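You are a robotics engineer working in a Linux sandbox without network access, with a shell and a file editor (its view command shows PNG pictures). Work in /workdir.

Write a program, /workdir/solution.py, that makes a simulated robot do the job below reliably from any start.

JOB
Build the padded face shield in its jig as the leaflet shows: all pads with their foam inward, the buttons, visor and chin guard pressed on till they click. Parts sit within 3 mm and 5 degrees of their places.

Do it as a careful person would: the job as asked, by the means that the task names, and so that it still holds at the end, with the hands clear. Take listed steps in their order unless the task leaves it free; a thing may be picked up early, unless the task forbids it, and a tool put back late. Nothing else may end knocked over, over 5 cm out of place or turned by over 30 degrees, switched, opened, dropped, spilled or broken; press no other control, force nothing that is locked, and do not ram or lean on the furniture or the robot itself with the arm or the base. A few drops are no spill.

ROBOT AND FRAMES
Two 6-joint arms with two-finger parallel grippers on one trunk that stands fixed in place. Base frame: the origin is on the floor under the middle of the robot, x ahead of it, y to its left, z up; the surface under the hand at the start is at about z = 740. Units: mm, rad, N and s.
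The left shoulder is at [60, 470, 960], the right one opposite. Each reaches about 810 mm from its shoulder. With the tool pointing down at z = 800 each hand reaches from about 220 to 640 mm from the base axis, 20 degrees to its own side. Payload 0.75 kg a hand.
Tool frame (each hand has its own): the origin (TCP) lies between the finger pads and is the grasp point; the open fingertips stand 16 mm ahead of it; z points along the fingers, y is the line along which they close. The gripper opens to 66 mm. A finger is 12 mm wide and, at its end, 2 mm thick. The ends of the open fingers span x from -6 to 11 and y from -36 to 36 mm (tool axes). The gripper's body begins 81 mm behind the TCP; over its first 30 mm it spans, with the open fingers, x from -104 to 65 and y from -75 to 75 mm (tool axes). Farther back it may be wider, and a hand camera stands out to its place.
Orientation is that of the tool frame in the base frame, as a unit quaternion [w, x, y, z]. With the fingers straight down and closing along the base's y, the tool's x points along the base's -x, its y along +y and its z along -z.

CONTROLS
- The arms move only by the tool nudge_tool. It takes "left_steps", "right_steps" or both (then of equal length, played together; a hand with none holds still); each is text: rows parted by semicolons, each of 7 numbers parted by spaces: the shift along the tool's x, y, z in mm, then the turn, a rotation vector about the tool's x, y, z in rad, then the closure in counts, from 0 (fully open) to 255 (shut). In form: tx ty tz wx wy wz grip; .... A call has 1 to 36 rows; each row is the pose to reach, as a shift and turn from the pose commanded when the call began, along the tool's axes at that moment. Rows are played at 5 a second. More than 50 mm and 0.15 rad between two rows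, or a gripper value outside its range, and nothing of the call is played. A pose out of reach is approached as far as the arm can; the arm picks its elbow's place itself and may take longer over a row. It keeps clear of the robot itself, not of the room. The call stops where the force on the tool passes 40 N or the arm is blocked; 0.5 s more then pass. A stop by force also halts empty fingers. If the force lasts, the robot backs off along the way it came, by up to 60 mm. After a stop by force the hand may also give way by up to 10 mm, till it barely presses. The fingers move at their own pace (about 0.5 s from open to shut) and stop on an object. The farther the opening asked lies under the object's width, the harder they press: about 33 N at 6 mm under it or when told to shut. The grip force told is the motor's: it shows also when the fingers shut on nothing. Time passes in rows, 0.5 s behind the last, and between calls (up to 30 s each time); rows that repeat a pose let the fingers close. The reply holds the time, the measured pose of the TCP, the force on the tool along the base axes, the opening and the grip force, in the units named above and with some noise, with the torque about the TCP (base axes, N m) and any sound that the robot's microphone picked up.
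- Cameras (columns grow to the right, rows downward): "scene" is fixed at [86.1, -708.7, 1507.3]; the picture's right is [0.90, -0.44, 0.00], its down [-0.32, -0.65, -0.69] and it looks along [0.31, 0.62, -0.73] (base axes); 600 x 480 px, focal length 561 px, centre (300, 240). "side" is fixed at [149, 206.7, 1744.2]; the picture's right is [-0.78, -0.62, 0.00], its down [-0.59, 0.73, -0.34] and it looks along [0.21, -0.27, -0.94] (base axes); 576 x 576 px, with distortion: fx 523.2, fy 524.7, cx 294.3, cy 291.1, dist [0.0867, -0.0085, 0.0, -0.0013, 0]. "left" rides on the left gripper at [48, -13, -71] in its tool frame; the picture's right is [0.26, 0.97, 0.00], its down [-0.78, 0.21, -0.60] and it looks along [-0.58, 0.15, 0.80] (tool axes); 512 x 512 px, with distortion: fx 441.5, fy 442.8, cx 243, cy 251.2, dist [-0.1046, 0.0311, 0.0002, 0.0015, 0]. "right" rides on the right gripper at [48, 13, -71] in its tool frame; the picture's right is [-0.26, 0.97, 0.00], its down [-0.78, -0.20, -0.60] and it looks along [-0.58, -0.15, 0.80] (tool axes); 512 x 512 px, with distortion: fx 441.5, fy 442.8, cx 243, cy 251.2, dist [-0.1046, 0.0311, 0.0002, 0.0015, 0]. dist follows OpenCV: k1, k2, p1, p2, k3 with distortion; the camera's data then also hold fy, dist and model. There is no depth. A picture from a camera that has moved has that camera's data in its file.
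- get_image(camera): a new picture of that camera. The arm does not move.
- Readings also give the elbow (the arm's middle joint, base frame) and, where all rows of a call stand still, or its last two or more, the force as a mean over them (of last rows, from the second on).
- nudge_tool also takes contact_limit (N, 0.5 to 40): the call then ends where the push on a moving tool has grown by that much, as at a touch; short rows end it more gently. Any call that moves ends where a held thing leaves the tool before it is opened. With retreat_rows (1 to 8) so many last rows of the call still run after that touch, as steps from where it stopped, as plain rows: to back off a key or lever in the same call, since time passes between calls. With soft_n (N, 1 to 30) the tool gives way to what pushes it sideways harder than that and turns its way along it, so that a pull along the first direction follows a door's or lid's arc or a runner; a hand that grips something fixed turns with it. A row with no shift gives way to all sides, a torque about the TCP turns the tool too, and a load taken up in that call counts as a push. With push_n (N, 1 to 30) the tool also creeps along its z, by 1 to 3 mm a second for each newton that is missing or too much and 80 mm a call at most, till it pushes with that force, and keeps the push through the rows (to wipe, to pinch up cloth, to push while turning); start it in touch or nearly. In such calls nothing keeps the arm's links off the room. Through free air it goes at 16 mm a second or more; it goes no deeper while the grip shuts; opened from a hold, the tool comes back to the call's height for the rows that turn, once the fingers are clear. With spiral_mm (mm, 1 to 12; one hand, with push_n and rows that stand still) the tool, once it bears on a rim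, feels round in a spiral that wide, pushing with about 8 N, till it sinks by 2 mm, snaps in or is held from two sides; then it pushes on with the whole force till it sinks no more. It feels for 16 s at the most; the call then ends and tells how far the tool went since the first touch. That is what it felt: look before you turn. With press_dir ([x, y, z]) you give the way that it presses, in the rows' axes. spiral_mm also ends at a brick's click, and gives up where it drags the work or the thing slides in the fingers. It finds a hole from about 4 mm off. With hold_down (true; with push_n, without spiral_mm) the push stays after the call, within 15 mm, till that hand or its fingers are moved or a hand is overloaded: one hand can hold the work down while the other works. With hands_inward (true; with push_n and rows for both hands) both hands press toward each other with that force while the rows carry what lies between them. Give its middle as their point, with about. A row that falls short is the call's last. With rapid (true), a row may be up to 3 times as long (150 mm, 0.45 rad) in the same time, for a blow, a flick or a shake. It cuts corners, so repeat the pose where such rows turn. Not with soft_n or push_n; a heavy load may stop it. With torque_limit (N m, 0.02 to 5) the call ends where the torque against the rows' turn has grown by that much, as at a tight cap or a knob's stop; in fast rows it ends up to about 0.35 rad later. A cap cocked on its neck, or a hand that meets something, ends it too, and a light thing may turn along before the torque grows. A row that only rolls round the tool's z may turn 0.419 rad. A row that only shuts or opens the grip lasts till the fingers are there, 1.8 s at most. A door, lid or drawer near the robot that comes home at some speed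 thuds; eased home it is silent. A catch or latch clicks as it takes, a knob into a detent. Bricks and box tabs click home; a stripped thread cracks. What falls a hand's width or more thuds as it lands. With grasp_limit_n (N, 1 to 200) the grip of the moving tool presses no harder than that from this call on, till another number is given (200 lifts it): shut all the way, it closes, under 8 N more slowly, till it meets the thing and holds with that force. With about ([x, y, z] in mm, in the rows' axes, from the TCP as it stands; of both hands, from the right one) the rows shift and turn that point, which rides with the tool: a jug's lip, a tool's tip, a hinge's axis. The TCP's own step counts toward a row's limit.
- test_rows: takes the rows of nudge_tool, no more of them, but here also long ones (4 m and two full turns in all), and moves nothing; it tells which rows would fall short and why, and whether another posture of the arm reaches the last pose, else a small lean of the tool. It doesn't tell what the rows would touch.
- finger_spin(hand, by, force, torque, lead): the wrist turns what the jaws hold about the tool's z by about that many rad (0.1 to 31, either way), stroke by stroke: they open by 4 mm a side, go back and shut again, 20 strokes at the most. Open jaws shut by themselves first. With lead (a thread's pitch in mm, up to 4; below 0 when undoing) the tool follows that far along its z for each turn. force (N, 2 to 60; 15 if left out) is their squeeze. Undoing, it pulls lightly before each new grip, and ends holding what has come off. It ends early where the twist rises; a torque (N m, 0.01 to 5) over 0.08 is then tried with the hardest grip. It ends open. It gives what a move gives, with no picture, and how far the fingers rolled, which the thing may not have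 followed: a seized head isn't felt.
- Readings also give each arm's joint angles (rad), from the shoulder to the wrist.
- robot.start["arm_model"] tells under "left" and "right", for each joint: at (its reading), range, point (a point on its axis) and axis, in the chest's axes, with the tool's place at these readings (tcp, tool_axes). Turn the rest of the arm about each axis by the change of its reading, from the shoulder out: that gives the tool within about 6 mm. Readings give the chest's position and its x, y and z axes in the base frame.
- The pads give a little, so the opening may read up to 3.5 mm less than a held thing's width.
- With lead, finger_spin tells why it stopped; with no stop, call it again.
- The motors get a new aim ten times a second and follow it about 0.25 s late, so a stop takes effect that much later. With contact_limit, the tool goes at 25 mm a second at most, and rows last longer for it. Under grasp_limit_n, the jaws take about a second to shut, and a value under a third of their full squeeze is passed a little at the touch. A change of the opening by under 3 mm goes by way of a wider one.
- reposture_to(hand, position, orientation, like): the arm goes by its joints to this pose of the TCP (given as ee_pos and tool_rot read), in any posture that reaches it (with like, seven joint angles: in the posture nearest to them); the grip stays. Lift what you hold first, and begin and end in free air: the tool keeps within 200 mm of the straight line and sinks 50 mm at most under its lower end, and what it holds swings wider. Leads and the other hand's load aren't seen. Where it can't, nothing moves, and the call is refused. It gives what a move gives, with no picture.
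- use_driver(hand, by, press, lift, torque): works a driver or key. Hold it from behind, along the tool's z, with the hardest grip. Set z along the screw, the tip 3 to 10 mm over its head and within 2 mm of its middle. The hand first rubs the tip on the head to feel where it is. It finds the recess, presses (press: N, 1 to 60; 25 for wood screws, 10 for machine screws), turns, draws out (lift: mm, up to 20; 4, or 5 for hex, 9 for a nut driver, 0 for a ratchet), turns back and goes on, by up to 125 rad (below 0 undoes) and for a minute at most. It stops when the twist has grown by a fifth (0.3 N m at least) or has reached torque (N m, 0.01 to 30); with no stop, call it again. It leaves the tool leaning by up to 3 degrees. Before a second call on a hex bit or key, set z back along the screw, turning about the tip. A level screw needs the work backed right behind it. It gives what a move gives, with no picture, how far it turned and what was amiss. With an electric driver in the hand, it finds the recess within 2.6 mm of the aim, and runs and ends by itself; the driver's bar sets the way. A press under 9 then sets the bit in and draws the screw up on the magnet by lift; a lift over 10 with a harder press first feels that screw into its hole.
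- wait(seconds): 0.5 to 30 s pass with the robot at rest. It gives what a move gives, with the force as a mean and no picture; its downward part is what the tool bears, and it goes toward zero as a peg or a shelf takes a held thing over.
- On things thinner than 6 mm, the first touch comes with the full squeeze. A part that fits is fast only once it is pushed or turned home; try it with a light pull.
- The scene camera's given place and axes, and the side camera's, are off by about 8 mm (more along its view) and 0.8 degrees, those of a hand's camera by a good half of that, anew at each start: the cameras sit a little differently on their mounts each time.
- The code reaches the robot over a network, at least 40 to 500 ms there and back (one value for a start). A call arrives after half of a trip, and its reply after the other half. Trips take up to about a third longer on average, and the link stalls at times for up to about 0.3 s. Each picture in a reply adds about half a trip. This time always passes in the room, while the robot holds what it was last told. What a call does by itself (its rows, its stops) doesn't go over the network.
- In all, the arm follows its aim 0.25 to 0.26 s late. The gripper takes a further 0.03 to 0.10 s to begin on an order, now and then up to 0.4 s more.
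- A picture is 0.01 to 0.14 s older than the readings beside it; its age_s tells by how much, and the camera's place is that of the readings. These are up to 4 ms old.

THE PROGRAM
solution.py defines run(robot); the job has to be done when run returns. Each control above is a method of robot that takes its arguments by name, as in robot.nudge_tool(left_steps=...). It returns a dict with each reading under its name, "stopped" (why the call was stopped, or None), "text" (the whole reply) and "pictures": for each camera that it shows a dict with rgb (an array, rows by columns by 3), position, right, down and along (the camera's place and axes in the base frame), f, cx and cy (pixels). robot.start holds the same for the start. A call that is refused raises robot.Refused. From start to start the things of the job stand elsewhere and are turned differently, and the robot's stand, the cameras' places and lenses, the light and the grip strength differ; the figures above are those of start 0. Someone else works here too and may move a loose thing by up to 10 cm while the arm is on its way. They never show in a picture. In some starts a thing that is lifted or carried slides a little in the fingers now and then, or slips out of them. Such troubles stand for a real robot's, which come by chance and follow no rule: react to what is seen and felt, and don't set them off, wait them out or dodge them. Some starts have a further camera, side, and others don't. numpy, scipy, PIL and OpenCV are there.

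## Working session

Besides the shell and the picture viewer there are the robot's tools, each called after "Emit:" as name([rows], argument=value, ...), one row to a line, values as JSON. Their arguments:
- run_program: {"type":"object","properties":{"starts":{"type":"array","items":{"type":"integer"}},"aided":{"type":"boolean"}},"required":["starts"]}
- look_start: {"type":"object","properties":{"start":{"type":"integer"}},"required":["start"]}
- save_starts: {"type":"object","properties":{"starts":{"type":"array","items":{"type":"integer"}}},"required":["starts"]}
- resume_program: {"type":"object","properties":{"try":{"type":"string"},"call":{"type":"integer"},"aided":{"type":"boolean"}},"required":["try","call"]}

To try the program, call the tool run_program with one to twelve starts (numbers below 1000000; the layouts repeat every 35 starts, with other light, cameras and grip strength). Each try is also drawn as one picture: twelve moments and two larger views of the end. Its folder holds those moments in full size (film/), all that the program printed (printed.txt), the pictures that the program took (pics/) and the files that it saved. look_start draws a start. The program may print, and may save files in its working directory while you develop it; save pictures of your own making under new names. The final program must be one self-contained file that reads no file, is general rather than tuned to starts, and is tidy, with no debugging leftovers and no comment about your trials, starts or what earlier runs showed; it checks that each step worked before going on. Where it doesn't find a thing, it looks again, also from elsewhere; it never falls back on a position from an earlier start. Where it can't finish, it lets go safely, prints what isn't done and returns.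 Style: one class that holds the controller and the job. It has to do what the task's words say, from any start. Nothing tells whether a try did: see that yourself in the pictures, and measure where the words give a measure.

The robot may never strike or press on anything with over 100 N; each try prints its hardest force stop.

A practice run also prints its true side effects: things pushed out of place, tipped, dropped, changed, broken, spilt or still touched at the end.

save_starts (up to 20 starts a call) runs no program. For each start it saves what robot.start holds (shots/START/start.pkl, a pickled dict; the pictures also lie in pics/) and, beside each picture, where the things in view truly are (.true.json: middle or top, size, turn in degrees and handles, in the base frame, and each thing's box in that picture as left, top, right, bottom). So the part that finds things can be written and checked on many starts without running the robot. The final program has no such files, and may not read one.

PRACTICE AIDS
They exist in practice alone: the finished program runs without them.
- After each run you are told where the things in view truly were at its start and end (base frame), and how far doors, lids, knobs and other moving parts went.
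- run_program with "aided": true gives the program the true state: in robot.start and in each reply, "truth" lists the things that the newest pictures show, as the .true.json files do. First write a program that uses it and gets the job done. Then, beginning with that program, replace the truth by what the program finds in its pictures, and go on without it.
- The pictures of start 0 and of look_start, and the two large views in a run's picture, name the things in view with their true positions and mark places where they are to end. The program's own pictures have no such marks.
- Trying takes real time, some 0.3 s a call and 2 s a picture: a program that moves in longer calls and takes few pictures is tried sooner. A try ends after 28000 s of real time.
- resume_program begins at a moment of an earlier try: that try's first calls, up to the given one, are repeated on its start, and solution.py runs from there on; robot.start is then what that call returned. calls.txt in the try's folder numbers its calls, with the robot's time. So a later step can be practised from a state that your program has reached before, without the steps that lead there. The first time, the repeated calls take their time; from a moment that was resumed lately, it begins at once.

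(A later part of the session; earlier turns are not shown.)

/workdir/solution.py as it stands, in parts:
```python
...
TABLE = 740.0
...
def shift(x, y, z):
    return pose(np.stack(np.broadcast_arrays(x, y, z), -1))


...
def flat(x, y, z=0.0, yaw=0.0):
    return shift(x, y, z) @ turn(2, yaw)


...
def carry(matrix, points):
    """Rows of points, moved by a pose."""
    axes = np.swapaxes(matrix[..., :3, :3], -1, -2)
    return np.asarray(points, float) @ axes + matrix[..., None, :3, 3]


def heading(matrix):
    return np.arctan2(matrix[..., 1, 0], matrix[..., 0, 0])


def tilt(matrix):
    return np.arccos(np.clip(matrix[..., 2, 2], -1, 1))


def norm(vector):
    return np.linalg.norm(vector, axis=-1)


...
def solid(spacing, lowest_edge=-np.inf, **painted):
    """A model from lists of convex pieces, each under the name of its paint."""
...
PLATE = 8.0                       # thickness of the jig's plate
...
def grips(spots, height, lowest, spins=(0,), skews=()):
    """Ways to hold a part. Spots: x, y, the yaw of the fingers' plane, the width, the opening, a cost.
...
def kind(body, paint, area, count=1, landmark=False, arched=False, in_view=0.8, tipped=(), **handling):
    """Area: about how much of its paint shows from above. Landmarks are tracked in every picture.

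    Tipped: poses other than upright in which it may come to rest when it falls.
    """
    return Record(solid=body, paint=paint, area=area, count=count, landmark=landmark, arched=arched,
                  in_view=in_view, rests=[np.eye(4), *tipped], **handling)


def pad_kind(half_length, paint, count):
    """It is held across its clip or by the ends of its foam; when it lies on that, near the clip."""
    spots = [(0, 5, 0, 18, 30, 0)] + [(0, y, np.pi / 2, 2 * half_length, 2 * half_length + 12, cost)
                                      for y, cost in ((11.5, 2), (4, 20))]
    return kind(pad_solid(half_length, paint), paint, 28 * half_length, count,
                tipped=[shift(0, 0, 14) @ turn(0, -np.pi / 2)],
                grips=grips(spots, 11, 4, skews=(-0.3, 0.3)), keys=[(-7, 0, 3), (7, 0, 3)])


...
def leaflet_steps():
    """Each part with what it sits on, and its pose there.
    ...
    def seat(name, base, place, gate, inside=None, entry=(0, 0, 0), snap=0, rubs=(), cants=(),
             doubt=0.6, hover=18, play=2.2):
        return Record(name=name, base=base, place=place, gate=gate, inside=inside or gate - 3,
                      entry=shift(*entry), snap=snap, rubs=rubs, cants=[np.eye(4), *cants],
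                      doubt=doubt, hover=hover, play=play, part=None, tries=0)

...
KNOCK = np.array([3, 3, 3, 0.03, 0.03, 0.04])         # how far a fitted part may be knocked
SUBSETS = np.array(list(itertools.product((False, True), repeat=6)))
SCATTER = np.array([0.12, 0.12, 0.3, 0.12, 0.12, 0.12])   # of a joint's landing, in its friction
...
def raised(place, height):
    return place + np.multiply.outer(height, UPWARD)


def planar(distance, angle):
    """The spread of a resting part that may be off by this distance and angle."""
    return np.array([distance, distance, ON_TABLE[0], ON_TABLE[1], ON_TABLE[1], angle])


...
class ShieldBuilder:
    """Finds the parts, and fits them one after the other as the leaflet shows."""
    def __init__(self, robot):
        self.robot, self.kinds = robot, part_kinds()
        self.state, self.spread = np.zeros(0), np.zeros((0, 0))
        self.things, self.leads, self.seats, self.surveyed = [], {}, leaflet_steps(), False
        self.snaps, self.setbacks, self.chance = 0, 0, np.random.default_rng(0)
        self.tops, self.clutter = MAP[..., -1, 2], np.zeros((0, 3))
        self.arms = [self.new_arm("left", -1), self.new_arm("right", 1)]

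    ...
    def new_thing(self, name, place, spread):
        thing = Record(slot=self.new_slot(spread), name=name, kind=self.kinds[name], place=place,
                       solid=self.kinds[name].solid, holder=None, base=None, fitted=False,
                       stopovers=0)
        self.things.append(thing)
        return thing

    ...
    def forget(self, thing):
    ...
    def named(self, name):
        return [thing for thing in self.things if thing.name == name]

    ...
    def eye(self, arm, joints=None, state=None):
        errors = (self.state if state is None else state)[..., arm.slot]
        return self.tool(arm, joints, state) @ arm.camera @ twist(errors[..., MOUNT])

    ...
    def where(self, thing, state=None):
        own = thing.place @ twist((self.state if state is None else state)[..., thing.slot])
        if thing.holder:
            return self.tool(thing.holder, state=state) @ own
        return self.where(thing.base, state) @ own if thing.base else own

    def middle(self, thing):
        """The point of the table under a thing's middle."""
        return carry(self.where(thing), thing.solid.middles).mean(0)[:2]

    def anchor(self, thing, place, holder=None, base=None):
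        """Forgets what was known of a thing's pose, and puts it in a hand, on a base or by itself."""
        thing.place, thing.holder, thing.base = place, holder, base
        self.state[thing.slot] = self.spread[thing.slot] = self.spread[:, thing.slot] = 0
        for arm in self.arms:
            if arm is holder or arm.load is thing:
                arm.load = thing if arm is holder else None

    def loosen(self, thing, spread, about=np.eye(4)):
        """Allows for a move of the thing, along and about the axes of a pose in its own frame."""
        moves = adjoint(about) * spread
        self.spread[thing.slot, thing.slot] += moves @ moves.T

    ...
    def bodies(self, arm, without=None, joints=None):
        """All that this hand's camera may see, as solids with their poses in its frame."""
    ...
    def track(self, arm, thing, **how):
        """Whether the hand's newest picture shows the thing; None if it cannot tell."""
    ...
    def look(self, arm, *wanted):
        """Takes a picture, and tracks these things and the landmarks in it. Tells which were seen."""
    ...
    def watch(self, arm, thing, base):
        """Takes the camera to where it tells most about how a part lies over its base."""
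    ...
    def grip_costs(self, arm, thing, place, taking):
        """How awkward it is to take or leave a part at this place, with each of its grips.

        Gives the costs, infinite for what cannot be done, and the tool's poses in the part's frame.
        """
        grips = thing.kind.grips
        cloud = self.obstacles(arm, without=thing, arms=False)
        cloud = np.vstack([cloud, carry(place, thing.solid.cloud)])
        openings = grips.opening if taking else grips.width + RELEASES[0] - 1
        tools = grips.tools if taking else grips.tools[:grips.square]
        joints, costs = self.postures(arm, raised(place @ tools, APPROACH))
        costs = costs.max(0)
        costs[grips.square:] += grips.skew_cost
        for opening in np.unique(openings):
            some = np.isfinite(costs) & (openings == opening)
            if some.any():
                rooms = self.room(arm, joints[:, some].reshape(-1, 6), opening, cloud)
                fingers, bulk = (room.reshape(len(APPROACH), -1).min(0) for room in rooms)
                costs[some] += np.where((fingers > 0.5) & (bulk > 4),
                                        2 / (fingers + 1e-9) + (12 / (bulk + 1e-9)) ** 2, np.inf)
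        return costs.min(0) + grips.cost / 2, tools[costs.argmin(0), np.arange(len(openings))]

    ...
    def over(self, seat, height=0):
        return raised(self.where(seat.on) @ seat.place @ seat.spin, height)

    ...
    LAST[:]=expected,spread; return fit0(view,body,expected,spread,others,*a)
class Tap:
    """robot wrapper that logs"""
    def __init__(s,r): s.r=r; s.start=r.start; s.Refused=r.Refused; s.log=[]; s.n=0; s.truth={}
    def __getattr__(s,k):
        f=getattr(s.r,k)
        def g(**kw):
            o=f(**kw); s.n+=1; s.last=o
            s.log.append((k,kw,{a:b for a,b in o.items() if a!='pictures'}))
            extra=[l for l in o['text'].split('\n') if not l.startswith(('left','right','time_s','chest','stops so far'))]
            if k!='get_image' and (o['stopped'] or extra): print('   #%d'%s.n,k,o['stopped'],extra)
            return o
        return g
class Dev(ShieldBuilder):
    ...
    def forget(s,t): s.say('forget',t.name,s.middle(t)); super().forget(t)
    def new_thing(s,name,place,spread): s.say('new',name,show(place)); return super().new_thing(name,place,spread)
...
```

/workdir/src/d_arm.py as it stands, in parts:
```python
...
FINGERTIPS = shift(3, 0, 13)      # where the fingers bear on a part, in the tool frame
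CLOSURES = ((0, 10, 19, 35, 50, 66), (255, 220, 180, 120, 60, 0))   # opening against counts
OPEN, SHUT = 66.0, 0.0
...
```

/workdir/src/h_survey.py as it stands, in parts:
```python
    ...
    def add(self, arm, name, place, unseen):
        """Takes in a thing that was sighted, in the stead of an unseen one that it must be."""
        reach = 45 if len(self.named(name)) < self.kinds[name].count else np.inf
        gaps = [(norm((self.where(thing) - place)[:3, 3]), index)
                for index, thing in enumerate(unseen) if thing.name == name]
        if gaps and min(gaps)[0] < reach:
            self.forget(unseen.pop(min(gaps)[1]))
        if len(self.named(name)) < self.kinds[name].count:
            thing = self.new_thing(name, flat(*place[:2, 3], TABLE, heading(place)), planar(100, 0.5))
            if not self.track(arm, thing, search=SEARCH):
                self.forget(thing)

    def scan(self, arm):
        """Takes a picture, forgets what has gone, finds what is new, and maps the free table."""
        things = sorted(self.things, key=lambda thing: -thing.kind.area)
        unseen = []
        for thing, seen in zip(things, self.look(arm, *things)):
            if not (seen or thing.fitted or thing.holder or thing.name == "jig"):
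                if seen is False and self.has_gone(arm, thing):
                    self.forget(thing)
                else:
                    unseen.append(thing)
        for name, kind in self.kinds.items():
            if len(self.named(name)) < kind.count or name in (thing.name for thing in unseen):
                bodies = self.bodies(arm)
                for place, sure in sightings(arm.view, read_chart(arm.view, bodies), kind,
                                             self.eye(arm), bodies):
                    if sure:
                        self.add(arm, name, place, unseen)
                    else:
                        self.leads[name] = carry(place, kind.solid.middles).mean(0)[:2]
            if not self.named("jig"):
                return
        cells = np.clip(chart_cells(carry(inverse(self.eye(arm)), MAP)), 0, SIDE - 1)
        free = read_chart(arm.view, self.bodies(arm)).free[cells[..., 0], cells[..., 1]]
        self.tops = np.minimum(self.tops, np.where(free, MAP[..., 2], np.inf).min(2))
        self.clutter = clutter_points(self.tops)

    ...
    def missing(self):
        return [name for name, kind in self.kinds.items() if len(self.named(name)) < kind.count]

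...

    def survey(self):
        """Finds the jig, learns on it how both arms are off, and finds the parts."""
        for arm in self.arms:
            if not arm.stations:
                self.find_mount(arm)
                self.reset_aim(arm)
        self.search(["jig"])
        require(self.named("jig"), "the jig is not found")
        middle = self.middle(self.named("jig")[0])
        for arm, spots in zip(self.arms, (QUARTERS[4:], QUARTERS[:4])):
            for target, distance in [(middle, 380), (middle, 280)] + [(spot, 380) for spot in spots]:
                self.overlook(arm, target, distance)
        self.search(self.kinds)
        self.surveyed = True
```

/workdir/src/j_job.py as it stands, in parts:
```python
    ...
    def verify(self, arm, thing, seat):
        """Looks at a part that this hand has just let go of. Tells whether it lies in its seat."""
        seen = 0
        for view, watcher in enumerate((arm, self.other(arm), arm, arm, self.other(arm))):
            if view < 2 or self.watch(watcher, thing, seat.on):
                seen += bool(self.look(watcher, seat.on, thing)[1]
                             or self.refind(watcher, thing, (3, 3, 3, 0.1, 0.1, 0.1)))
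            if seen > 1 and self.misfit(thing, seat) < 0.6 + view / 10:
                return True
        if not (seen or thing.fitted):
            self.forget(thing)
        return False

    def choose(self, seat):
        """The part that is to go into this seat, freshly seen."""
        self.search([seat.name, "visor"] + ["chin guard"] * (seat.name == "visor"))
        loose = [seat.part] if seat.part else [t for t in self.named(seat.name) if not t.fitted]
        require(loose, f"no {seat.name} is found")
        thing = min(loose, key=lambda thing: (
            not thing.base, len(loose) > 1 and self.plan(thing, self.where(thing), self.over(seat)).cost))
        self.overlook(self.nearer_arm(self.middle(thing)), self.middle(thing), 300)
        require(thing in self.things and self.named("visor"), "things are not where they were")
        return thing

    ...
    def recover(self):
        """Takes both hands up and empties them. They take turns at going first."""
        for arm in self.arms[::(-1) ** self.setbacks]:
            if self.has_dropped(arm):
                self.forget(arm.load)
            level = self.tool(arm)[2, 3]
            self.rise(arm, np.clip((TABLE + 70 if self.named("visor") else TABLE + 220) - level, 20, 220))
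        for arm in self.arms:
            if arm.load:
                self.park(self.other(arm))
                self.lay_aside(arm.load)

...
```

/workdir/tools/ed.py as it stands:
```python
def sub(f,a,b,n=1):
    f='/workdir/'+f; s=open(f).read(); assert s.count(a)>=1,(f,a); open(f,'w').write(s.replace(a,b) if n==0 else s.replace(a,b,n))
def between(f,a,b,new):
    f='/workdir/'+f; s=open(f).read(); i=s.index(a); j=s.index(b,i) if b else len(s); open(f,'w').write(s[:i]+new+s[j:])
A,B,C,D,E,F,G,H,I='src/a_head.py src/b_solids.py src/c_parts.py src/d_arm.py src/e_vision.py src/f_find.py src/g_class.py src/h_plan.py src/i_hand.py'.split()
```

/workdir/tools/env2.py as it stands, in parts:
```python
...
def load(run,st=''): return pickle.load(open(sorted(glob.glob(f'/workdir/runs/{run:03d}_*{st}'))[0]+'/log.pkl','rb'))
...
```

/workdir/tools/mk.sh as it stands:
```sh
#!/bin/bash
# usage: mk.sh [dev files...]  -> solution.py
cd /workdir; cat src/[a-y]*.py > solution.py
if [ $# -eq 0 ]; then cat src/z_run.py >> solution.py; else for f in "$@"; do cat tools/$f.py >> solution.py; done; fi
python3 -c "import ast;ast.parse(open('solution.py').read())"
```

View /workdir/v/a.png

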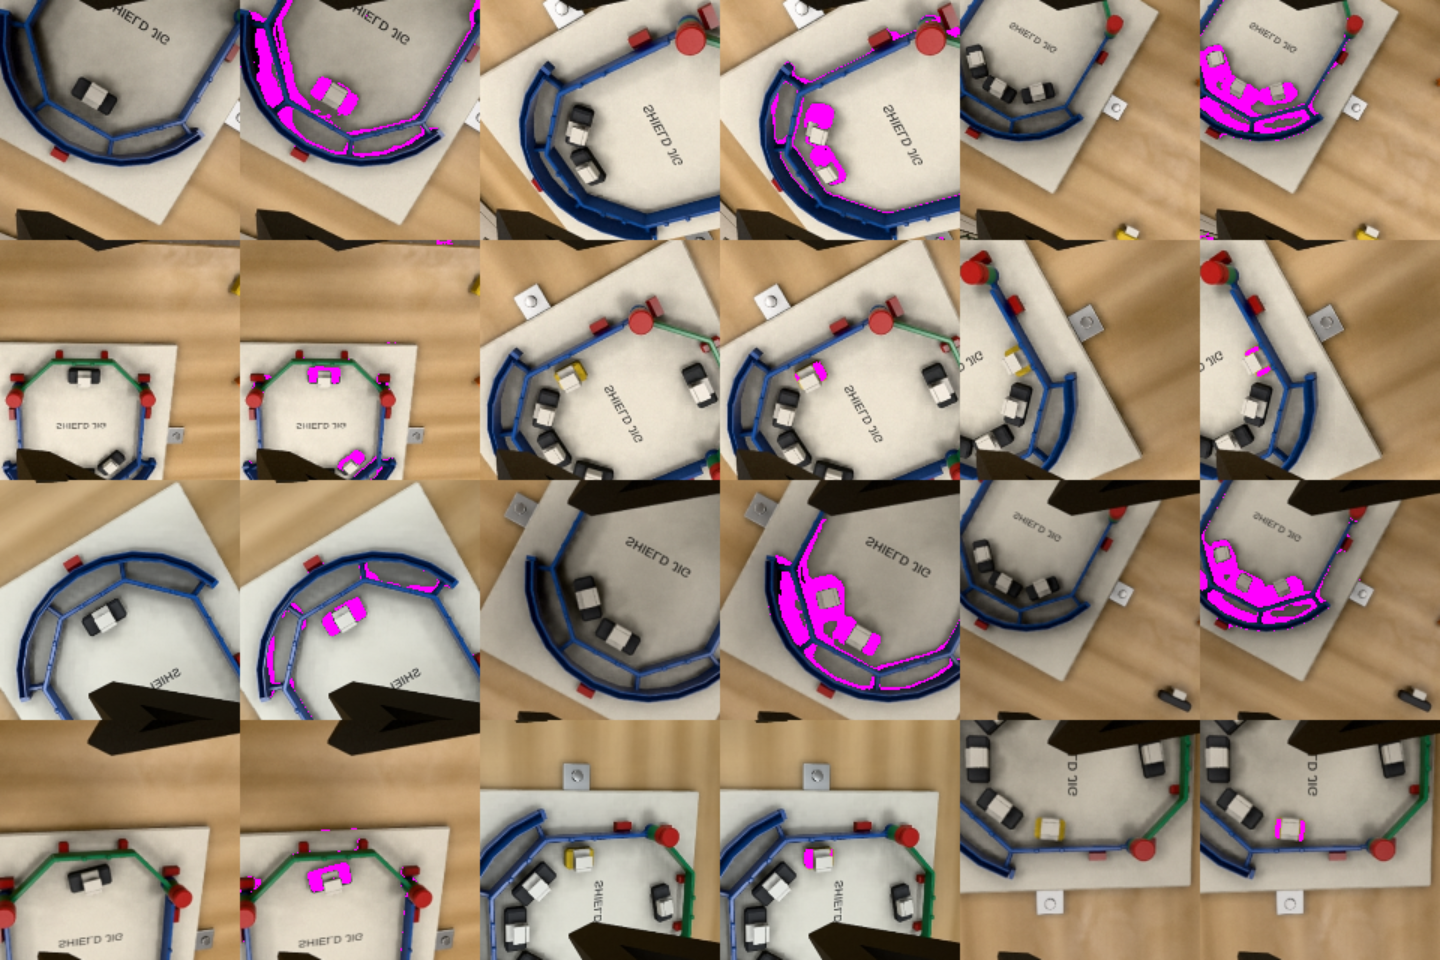

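```bash
cd /workdir && cat > /tmp/e.py <<'E'
exec(open('/workdir/tools/ed.py').read())
S='src/h_survey.py'; J='src/j_job.py'
sub(C,'tipped=[shift(0, 0, 14) @','tipped=[shift(0, 10, 14) @')
sub(C,'''    Tipped: poses other than upright in which it may come to rest when it falls.
''','''    Tipped: how else than upright it may come to rest when it falls off its seat.
''')
sub(G,'''SUBSETS = ''','''ASTRAY = np.repeat((3, 0.1), 3)                       # and how far one may land from its seat
SUBSETS = ''')
sub(G,'''        self.things, self.leads, self.seats, self.surveyed = [], {}, leaflet_steps(), False
''','''        self.things, self.seats, self.surveyed = [], leaflet_steps(), False
        self.leads, self.fallen = {}, {}      # by name: where to look for a thing; where one fell
''')
sub(S,'''            thing = self.new_thing(name, flat(*place[:2, 3], TABLE, heading(place)), planar(100, 0.5))
''','''            if name in self.fallen:
                thing = self.new_thing(name, place, 4 * ASTRAY)
            else:
                thing = self.new_thing(name, flat(*place[:2, 3], TABLE, heading(place)), planar(100, 0.5))
''')
sub(S,'''                bodies = self.bodies(arm)
''','''                bodies, rests = self.bodies(arm), kind.rests[:None if name in self.fallen else 1]
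''')
sub(S,'''self.eye(arm), bodies):''','''self.eye(arm), bodies, rests):''')
sub(S,'''    def survey(self):''','''    def search_seat(self, seat):
        """Looks whether a part that fell over its seat has landed in it, or tipped over beside it."""
        thing = self.new_thing(seat.name, seat.place, ASTRAY)
        beside = raised(seat.place, TABLE + PLATE - self.over(seat)[2, 3])
        for landing in [seat.place] + [beside @ rest for rest in thing.kind.rests[1:]]:
            self.anchor(thing, landing, base=seat.on)
            self.loosen(thing, ASTRAY)
            seen = 0
            for arm in 2 * self.arms:
                if self.watch(arm, thing, seat.on):
                    self.look(arm, seat.on)
                    seen += bool(self.track(arm, thing, tries=24, share=0.75))
            if seen > 2:
                return
        self.forget(thing)

    def survey(self):''')
sub(J,'(3, 3, 3, 0.1, 0.1, 0.1)','ASTRAY')
sub(J,'''        """The part that is to go into this seat, freshly seen."""
''','''        """The part that is to go into this seat, freshly seen."""
        if seat.name in self.missing() and norm(self.fallen.get(seat.name, 0) - self.over(seat)[:2, 3]) < 60:
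            self.search_seat(seat)
''')
sub(J,'''                self.forget(arm.load)
''','''                self.fallen[arm.load.name] = self.middle(arm.load)
                self.forget(arm.load)
''')
sub(H,'''        costs[grips.square:] += grips.skew_cost
''','''        costs[grips.square:] += grips.skew_cost
        ground = carry(place, thing.solid.hull.corners)[:, 2].min()
        costs[carry(place @ tools, FINGER_END)[..., 2].min(-1) < ground + 0.5] = np.inf
''')
sub(D,'''CLOSURES =''','''FINGER_END = np.array([(-1.85, 0, 16), (8.15, 0, 16)])
CLOSURES =''')
E
python3 /tmp/e.py; tools/mk.sh dev x11; cat > /tmp/lp.py <<'E'
import pickle,types
src=open('/workdir/solution.py').read(); exec(src[:src.index('class Tap')])
start=pickle.load(open('/workdir/shots/0/start.pkl','rb'))
for jx,jy in ((413,80),(463,-20),(513,-70),(513,80),(563,30)):
    out=[]
    for k in range(4,10):
        b=ShieldBuilder(types.SimpleNamespace(start=start)); b.new_thing('jig',flat(jx,jy,TABLE,0),planar(1,.01)); b.new_thing('visor',flat(500,-500,TABLE,0),planar(1,.01))
        for s in b.seats[:k]:
            s.on=b.named(s.base)[0]; t=b.new_thing(s.name,s.place,planar(1,.01)); t.base=s.on
        s=b.seats[k]; s.on=b.named(s.base)[0]; s.spin=np.eye(4); kind=b.kinds[s.name]
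        t=b.new_thing(s.name,raised(s.place,TABLE+PLATE-b.over(s)[2,3])@kind.rests[1],ASTRAY); t.base=s.on
        c=[b.grip_costs(a,t,b.where(t),True) for a in b.arms]; i=np.argmin([x[0].min() for x in c]); j=c[i][0].argmin()
        out.append('%.0f(%.0f)'%(c[i][0].min(),np.degrees(np.pi-tilt(b.where(t)@c[i][1][j]))))
    print(jx,jy,*out)
E
ls shots | head -3; python3 /tmp/lp.py; sed -n '/^HAND_SOLID\|^HAND_SH\|^def hand/,+12p' src/d_arm.py | head -50
```

```text
0
1
10
HAND_SHAPES = [convex(block(*corners)) for corners in (
    ((-104, -35, -111), (65, 35, -81)), ((-35, -75, -111), (40, 75, -62)),
    ((38, -28, -81), (60, 28, -62)), ((-60, -50, -230), (45, 50, -111)))]
FOREARM_SHAPE = convex(block((-35, -45, -FOREARM), (35, 45, 20)))
HAND_CLOUD = np.vstack([hull_edges(shape.corners, 20)[:, 0]
                        for shape in HAND_SHAPES + finger_shapes(OPEN)])
HAND_SOLID = solid(50, finger=[shape.corners for shape in HAND_SHAPES])
FOREARM_SOLID = solid(50, finger=[FOREARM_SHAPE.corners])
FOREARM_CLOUD = hull_edges(FOREARM_SHAPE.corners, 25)[:, 0]

Traceback (most recent call last):
  File "/tmp/lp.py", line 7, in <module>
    b=ShieldBuilder(types.SimpleNamespace(start=start)); b.new_thing('jig',flat(jx,jy,TABLE,0),planar(1,.01)); b.new_thing('visor',flat(500,-500,TABLE,0),planar(1,.01))
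  File "<string>", line 918, in __init__
  File "<string>", line 345, in part_kinds
TypeError: 'types.SimpleNamespace' object is not callable
```

```bash
cd /workdir; wc -l src/*; cat src/j_job.py; cat /tmp/lp.py
```

```text
  100 src/a_head.py
  122 src/b_solids.py
  178 src/c_parts.py
  138 src/d_arm.py
  170 src/e_vision.py
  146 src/f_find.py
  448 src/g_class.py
  127 src/h_plan.py
  119 src/h_survey.py
  187 src/i_hand.py
  161 src/j_job.py
    4 src/z_run.py
 1900 total

    # ------------------------------------------------------------ the job

    def misfit(self, thing, seat):
        """How far the part may lie from its seat, as a share of what is allowed."""
        sideways, up = np.hsplit(self.offsets(thing, self.where(seat.on) @ seat.place), [2])
        doubt = sideways_doubt(thing.kind.keys, self.relation(thing, seat.on)[1])
        return max((norm(sideways).max() + min(doubt, 1)) / 2.8, abs(up).max() / seat.play)

    def verify(self, arm, thing, seat):
        """Looks at a part that this hand has just let go of. Tells whether it lies in its seat."""
        seen = 0
        for view, watcher in enumerate((arm, self.other(arm), arm, arm, self.other(arm))):
            if view < 2 or self.watch(watcher, thing, seat.on):
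                seen += bool(self.look(watcher, seat.on, thing)[1]
                             or self.refind(watcher, thing, ASTRAY))
            if seen > 1 and self.misfit(thing, seat) < 0.6 + view / 10:
                return True
        if not (seen or thing.fitted):
            self.forget(thing)
        return False

    def choose(self, seat):
        """The part that is to go into this seat, freshly seen."""
        if seat.name in self.missing() and norm(self.fallen.get(seat.name, 0) - self.over(seat)[:2, 3]) < 60:
            self.search_seat(seat)
        self.search([seat.name, "visor"] + ["chin guard"] * (seat.name == "visor"))
        loose = [seat.part] if seat.part else [t for t in self.named(seat.name) if not t.fitted]
        require(loose, f"no {seat.name} is found")
        thing = min(loose, key=lambda thing: (
            not thing.base, len(loose) > 1 and self.plan(thing, self.where(thing), self.over(seat)).cost))
        self.overlook(self.nearer_arm(self.middle(thing)), self.middle(thing), 300)
        require(thing in self.things and self.named("visor"), "things are not where they were")
        return thing

    def shift_aside(self, thing, place):
        plan = self.plan(thing, self.where(thing), place)
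        self.pick(thing, plan)
        self.lift(thing)
        thing.stopovers += 1
        self.set_down(thing, place @ plan.spin)

    def fill(self, seat):
        """Fits a part into this seat, or brings the job a stage nearer to that."""
        seat.on, seat.spin = self.named(seat.base)[0], np.eye(4)
        thing = self.choose(seat)
        seat.spin = self.best_cant(thing, seat)
        if move := self.clearing(thing, seat):
            return self.shift_aside(*move)
        plan = self.plan(thing, self.where(thing), self.over(seat))
        if plan.cost > AWKWARD and thing.stopovers < MOST_STOPOVERS:
            cost, place = self.stopover(thing, self.over(seat))
            if cost < plan.cost:
                return self.shift_aside(thing, place)
        require(np.isfinite(plan.cost), f"the {seat.name} cannot be reached")
        seat.spin = seat.spin @ plan.spin
        self.pick(thing, plan)
        if self.put(thing, seat):
            self.look(self.other(plan.arm), seat.on, thing)
        else:
            require(self.verify(plan.arm, thing, seat) and not seat.snap, f"the {seat.name} is not home")
        seat.part, thing.fitted, self.setbacks = thing, True, 0

    def centre(self, seat):
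        """Takes the frame by a button, and slides it to the middle of its play in the jig."""
        plans = [(self.plan(t, self.where(t), self.where(t)), t) for t in self.named("button") if t.fitted]
        plan, button = min(plans, key=lambda pair: pair[0].cost)
        require(np.isfinite(plan.cost), "no button can be reached")
        frame, arm, watcher = seat.part, plan.arm, self.other(plan.arm)
        self.pick(button, plan)
        try:
            self.watch(watcher, frame, seat.on)
            for _ in range(4):
                self.loosen(frame, KNOCK / 3)
                if not all(self.look(watcher, seat.on, frame)) or self.misfit(frame, seat) < 0.45:
                    break
                hold = inverse(self.where(frame)) @ self.tool(arm)
                self.settle(arm, self.over(seat) @ hold, carry(inverse(hold), frame.kind.keys), rounds=3)
        finally:
            self.let_go(button, frame)
            self.loosen(frame, KNOCK / 3)

    def is_centred(self, seat):
        return self.verify(self.arms[0], seat.part, seat) and self.misfit(seat.part, seat) < 0.8

    def finish(self):
        """Fitting the parts shifts the frame in the jig. Sees to it that all end at their places."""
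        if self.setbacks:
            self.recover()
        if not self.is_centred(self.seats[0]):
            self.centre(self.seats[0])
            require(self.is_centred(self.seats[0]), "the shield is not in the middle of its jig")

    def lay_aside(self, thing):
        """Sets a held part down on the nearest free place that the hand can reach."""
        arm, places = thing.holder, self.free_places(thing)[0]
        joints, costs = self.postures(arm, raised(places @ self.hold(thing), APPROACH[:, 0]))
        costs = costs.max(0) + 0.01 * norm((places - self.where(thing))[:, :3, 3])
        some = np.argsort(costs)[:200]
        rooms = self.room(arm, joints[0, some], arm.gap + RELEASES[1], self.obstacles(arm, arms=False))
        some = some[np.isfinite(costs[some]) & (np.min(rooms, 0) > 10)]
        if len(some):
            return self.set_down(thing, places[some[0]])
        here = self.where(thing)
        self.lower(thing, raised(here, TABLE - here[2, 3]), -3, 3)
        self.let_go(thing)

    def recover(self):
        """Takes both hands up and empties them. They take turns at going first."""
        for arm in self.arms[::(-1) ** self.setbacks]:
            if self.has_dropped(arm):
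                self.fallen[arm.load.name] = self.middle(arm.load)
                self.forget(arm.load)
            level = self.tool(arm)[2, 3]
            self.rise(arm, np.clip((TABLE + 70 if self.named("visor") else TABLE + 220) - level, 20, 220))
        for arm in self.arms:
            if arm.load:
                self.park(self.other(arm))
                self.lay_aside(arm.load)

    def is_open(self, seat):
        """Whether a seat is empty, or the frame or strap in it has been knocked up out of it."""
        return not seat.part or (seat.part.kind.landmark and self.height(
            seat.part, self.where(seat.on) @ seat.place) > seat.play)

    def open_seat(self):
        return next(filter(self.is_open, self.seats), None)

    def retire(self):
        """Empties the hands and takes them clear of the work."""
        self.recover()
        for arm in self.arms:
            self.park(arm)

    def attempt(self, action):
        """Tells whether the action has worked."""
        try:
            action()
        except (RuntimeError, self.robot.Refused) as trouble:
            print(f"Setback: {trouble}.")
            self.setbacks += 1
            return False
        return True

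    def advance(self):
        if self.setbacks:
            self.recover()
        if not self.surveyed:
            self.survey()
        self.fill(self.open_seat())

    def build(self):
        for _ in range(MOST_ATTEMPTS):
            if self.open_seat() and self.setbacks < MOST_SETBACKS:
                self.attempt(self.advance)
        undone = [f"fit the {seat.name}" for seat in self.seats if self.is_open(seat)]
        if not (undone or any(self.attempt(self.finish) for _ in range(4))):
            undone.append("centre the shield in its jig")
        if not any(self.attempt(self.retire) for _ in range(4)):
            undone.append("take the hands clear")
        print(f"Not done: {', '.join(undone)}." if undone else "The face shield is built.")
import pickle,types
src=open('/workdir/solution.py').read(); exec(src[:src.index('class Tap')])
start=pickle.load(open('/workdir/shots/0/start.pkl','rb'))
for jx,jy in ((413,80),(463,-20),(513,-70),(513,80),(563,30)):
    out=[]
    for k in range(4,10):
        b=ShieldBuilder(types.SimpleNamespace(start=start)); b.new_thing('jig',flat(jx,jy,TABLE,0),planar(1,.01)); b.new_thing('visor',flat(500,-500,TABLE,0),planar(1,.01))
        for s in b.seats[:k]:
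            s.on=b.named(s.base)[0]; t=b.new_thing(s.name,s.place,planar(1,.01)); t.base=s.on
        s=b.seats[k]; s.on=b.named(s.base)[0]; s.spin=np.eye(4); kind=b.kinds[s.name]
        t=b.new_thing(s.name,raised(s.place,TABLE+PLATE-b.over(s)[2,3])@kind.rests[1],ASTRAY); t.base=s.on
        c=[b.grip_costs(a,t,b.where(t),True) for a in b.arms]; i=np.argmin([x[0].min() for x in c]); j=c[i][0].argmin()
        out.append('%.0f(%.0f)'%(c[i][0].min(),np.degrees(np.pi-tilt(b.where(t)@c[i][1][j]))))
    print(jx,jy,*out)
```

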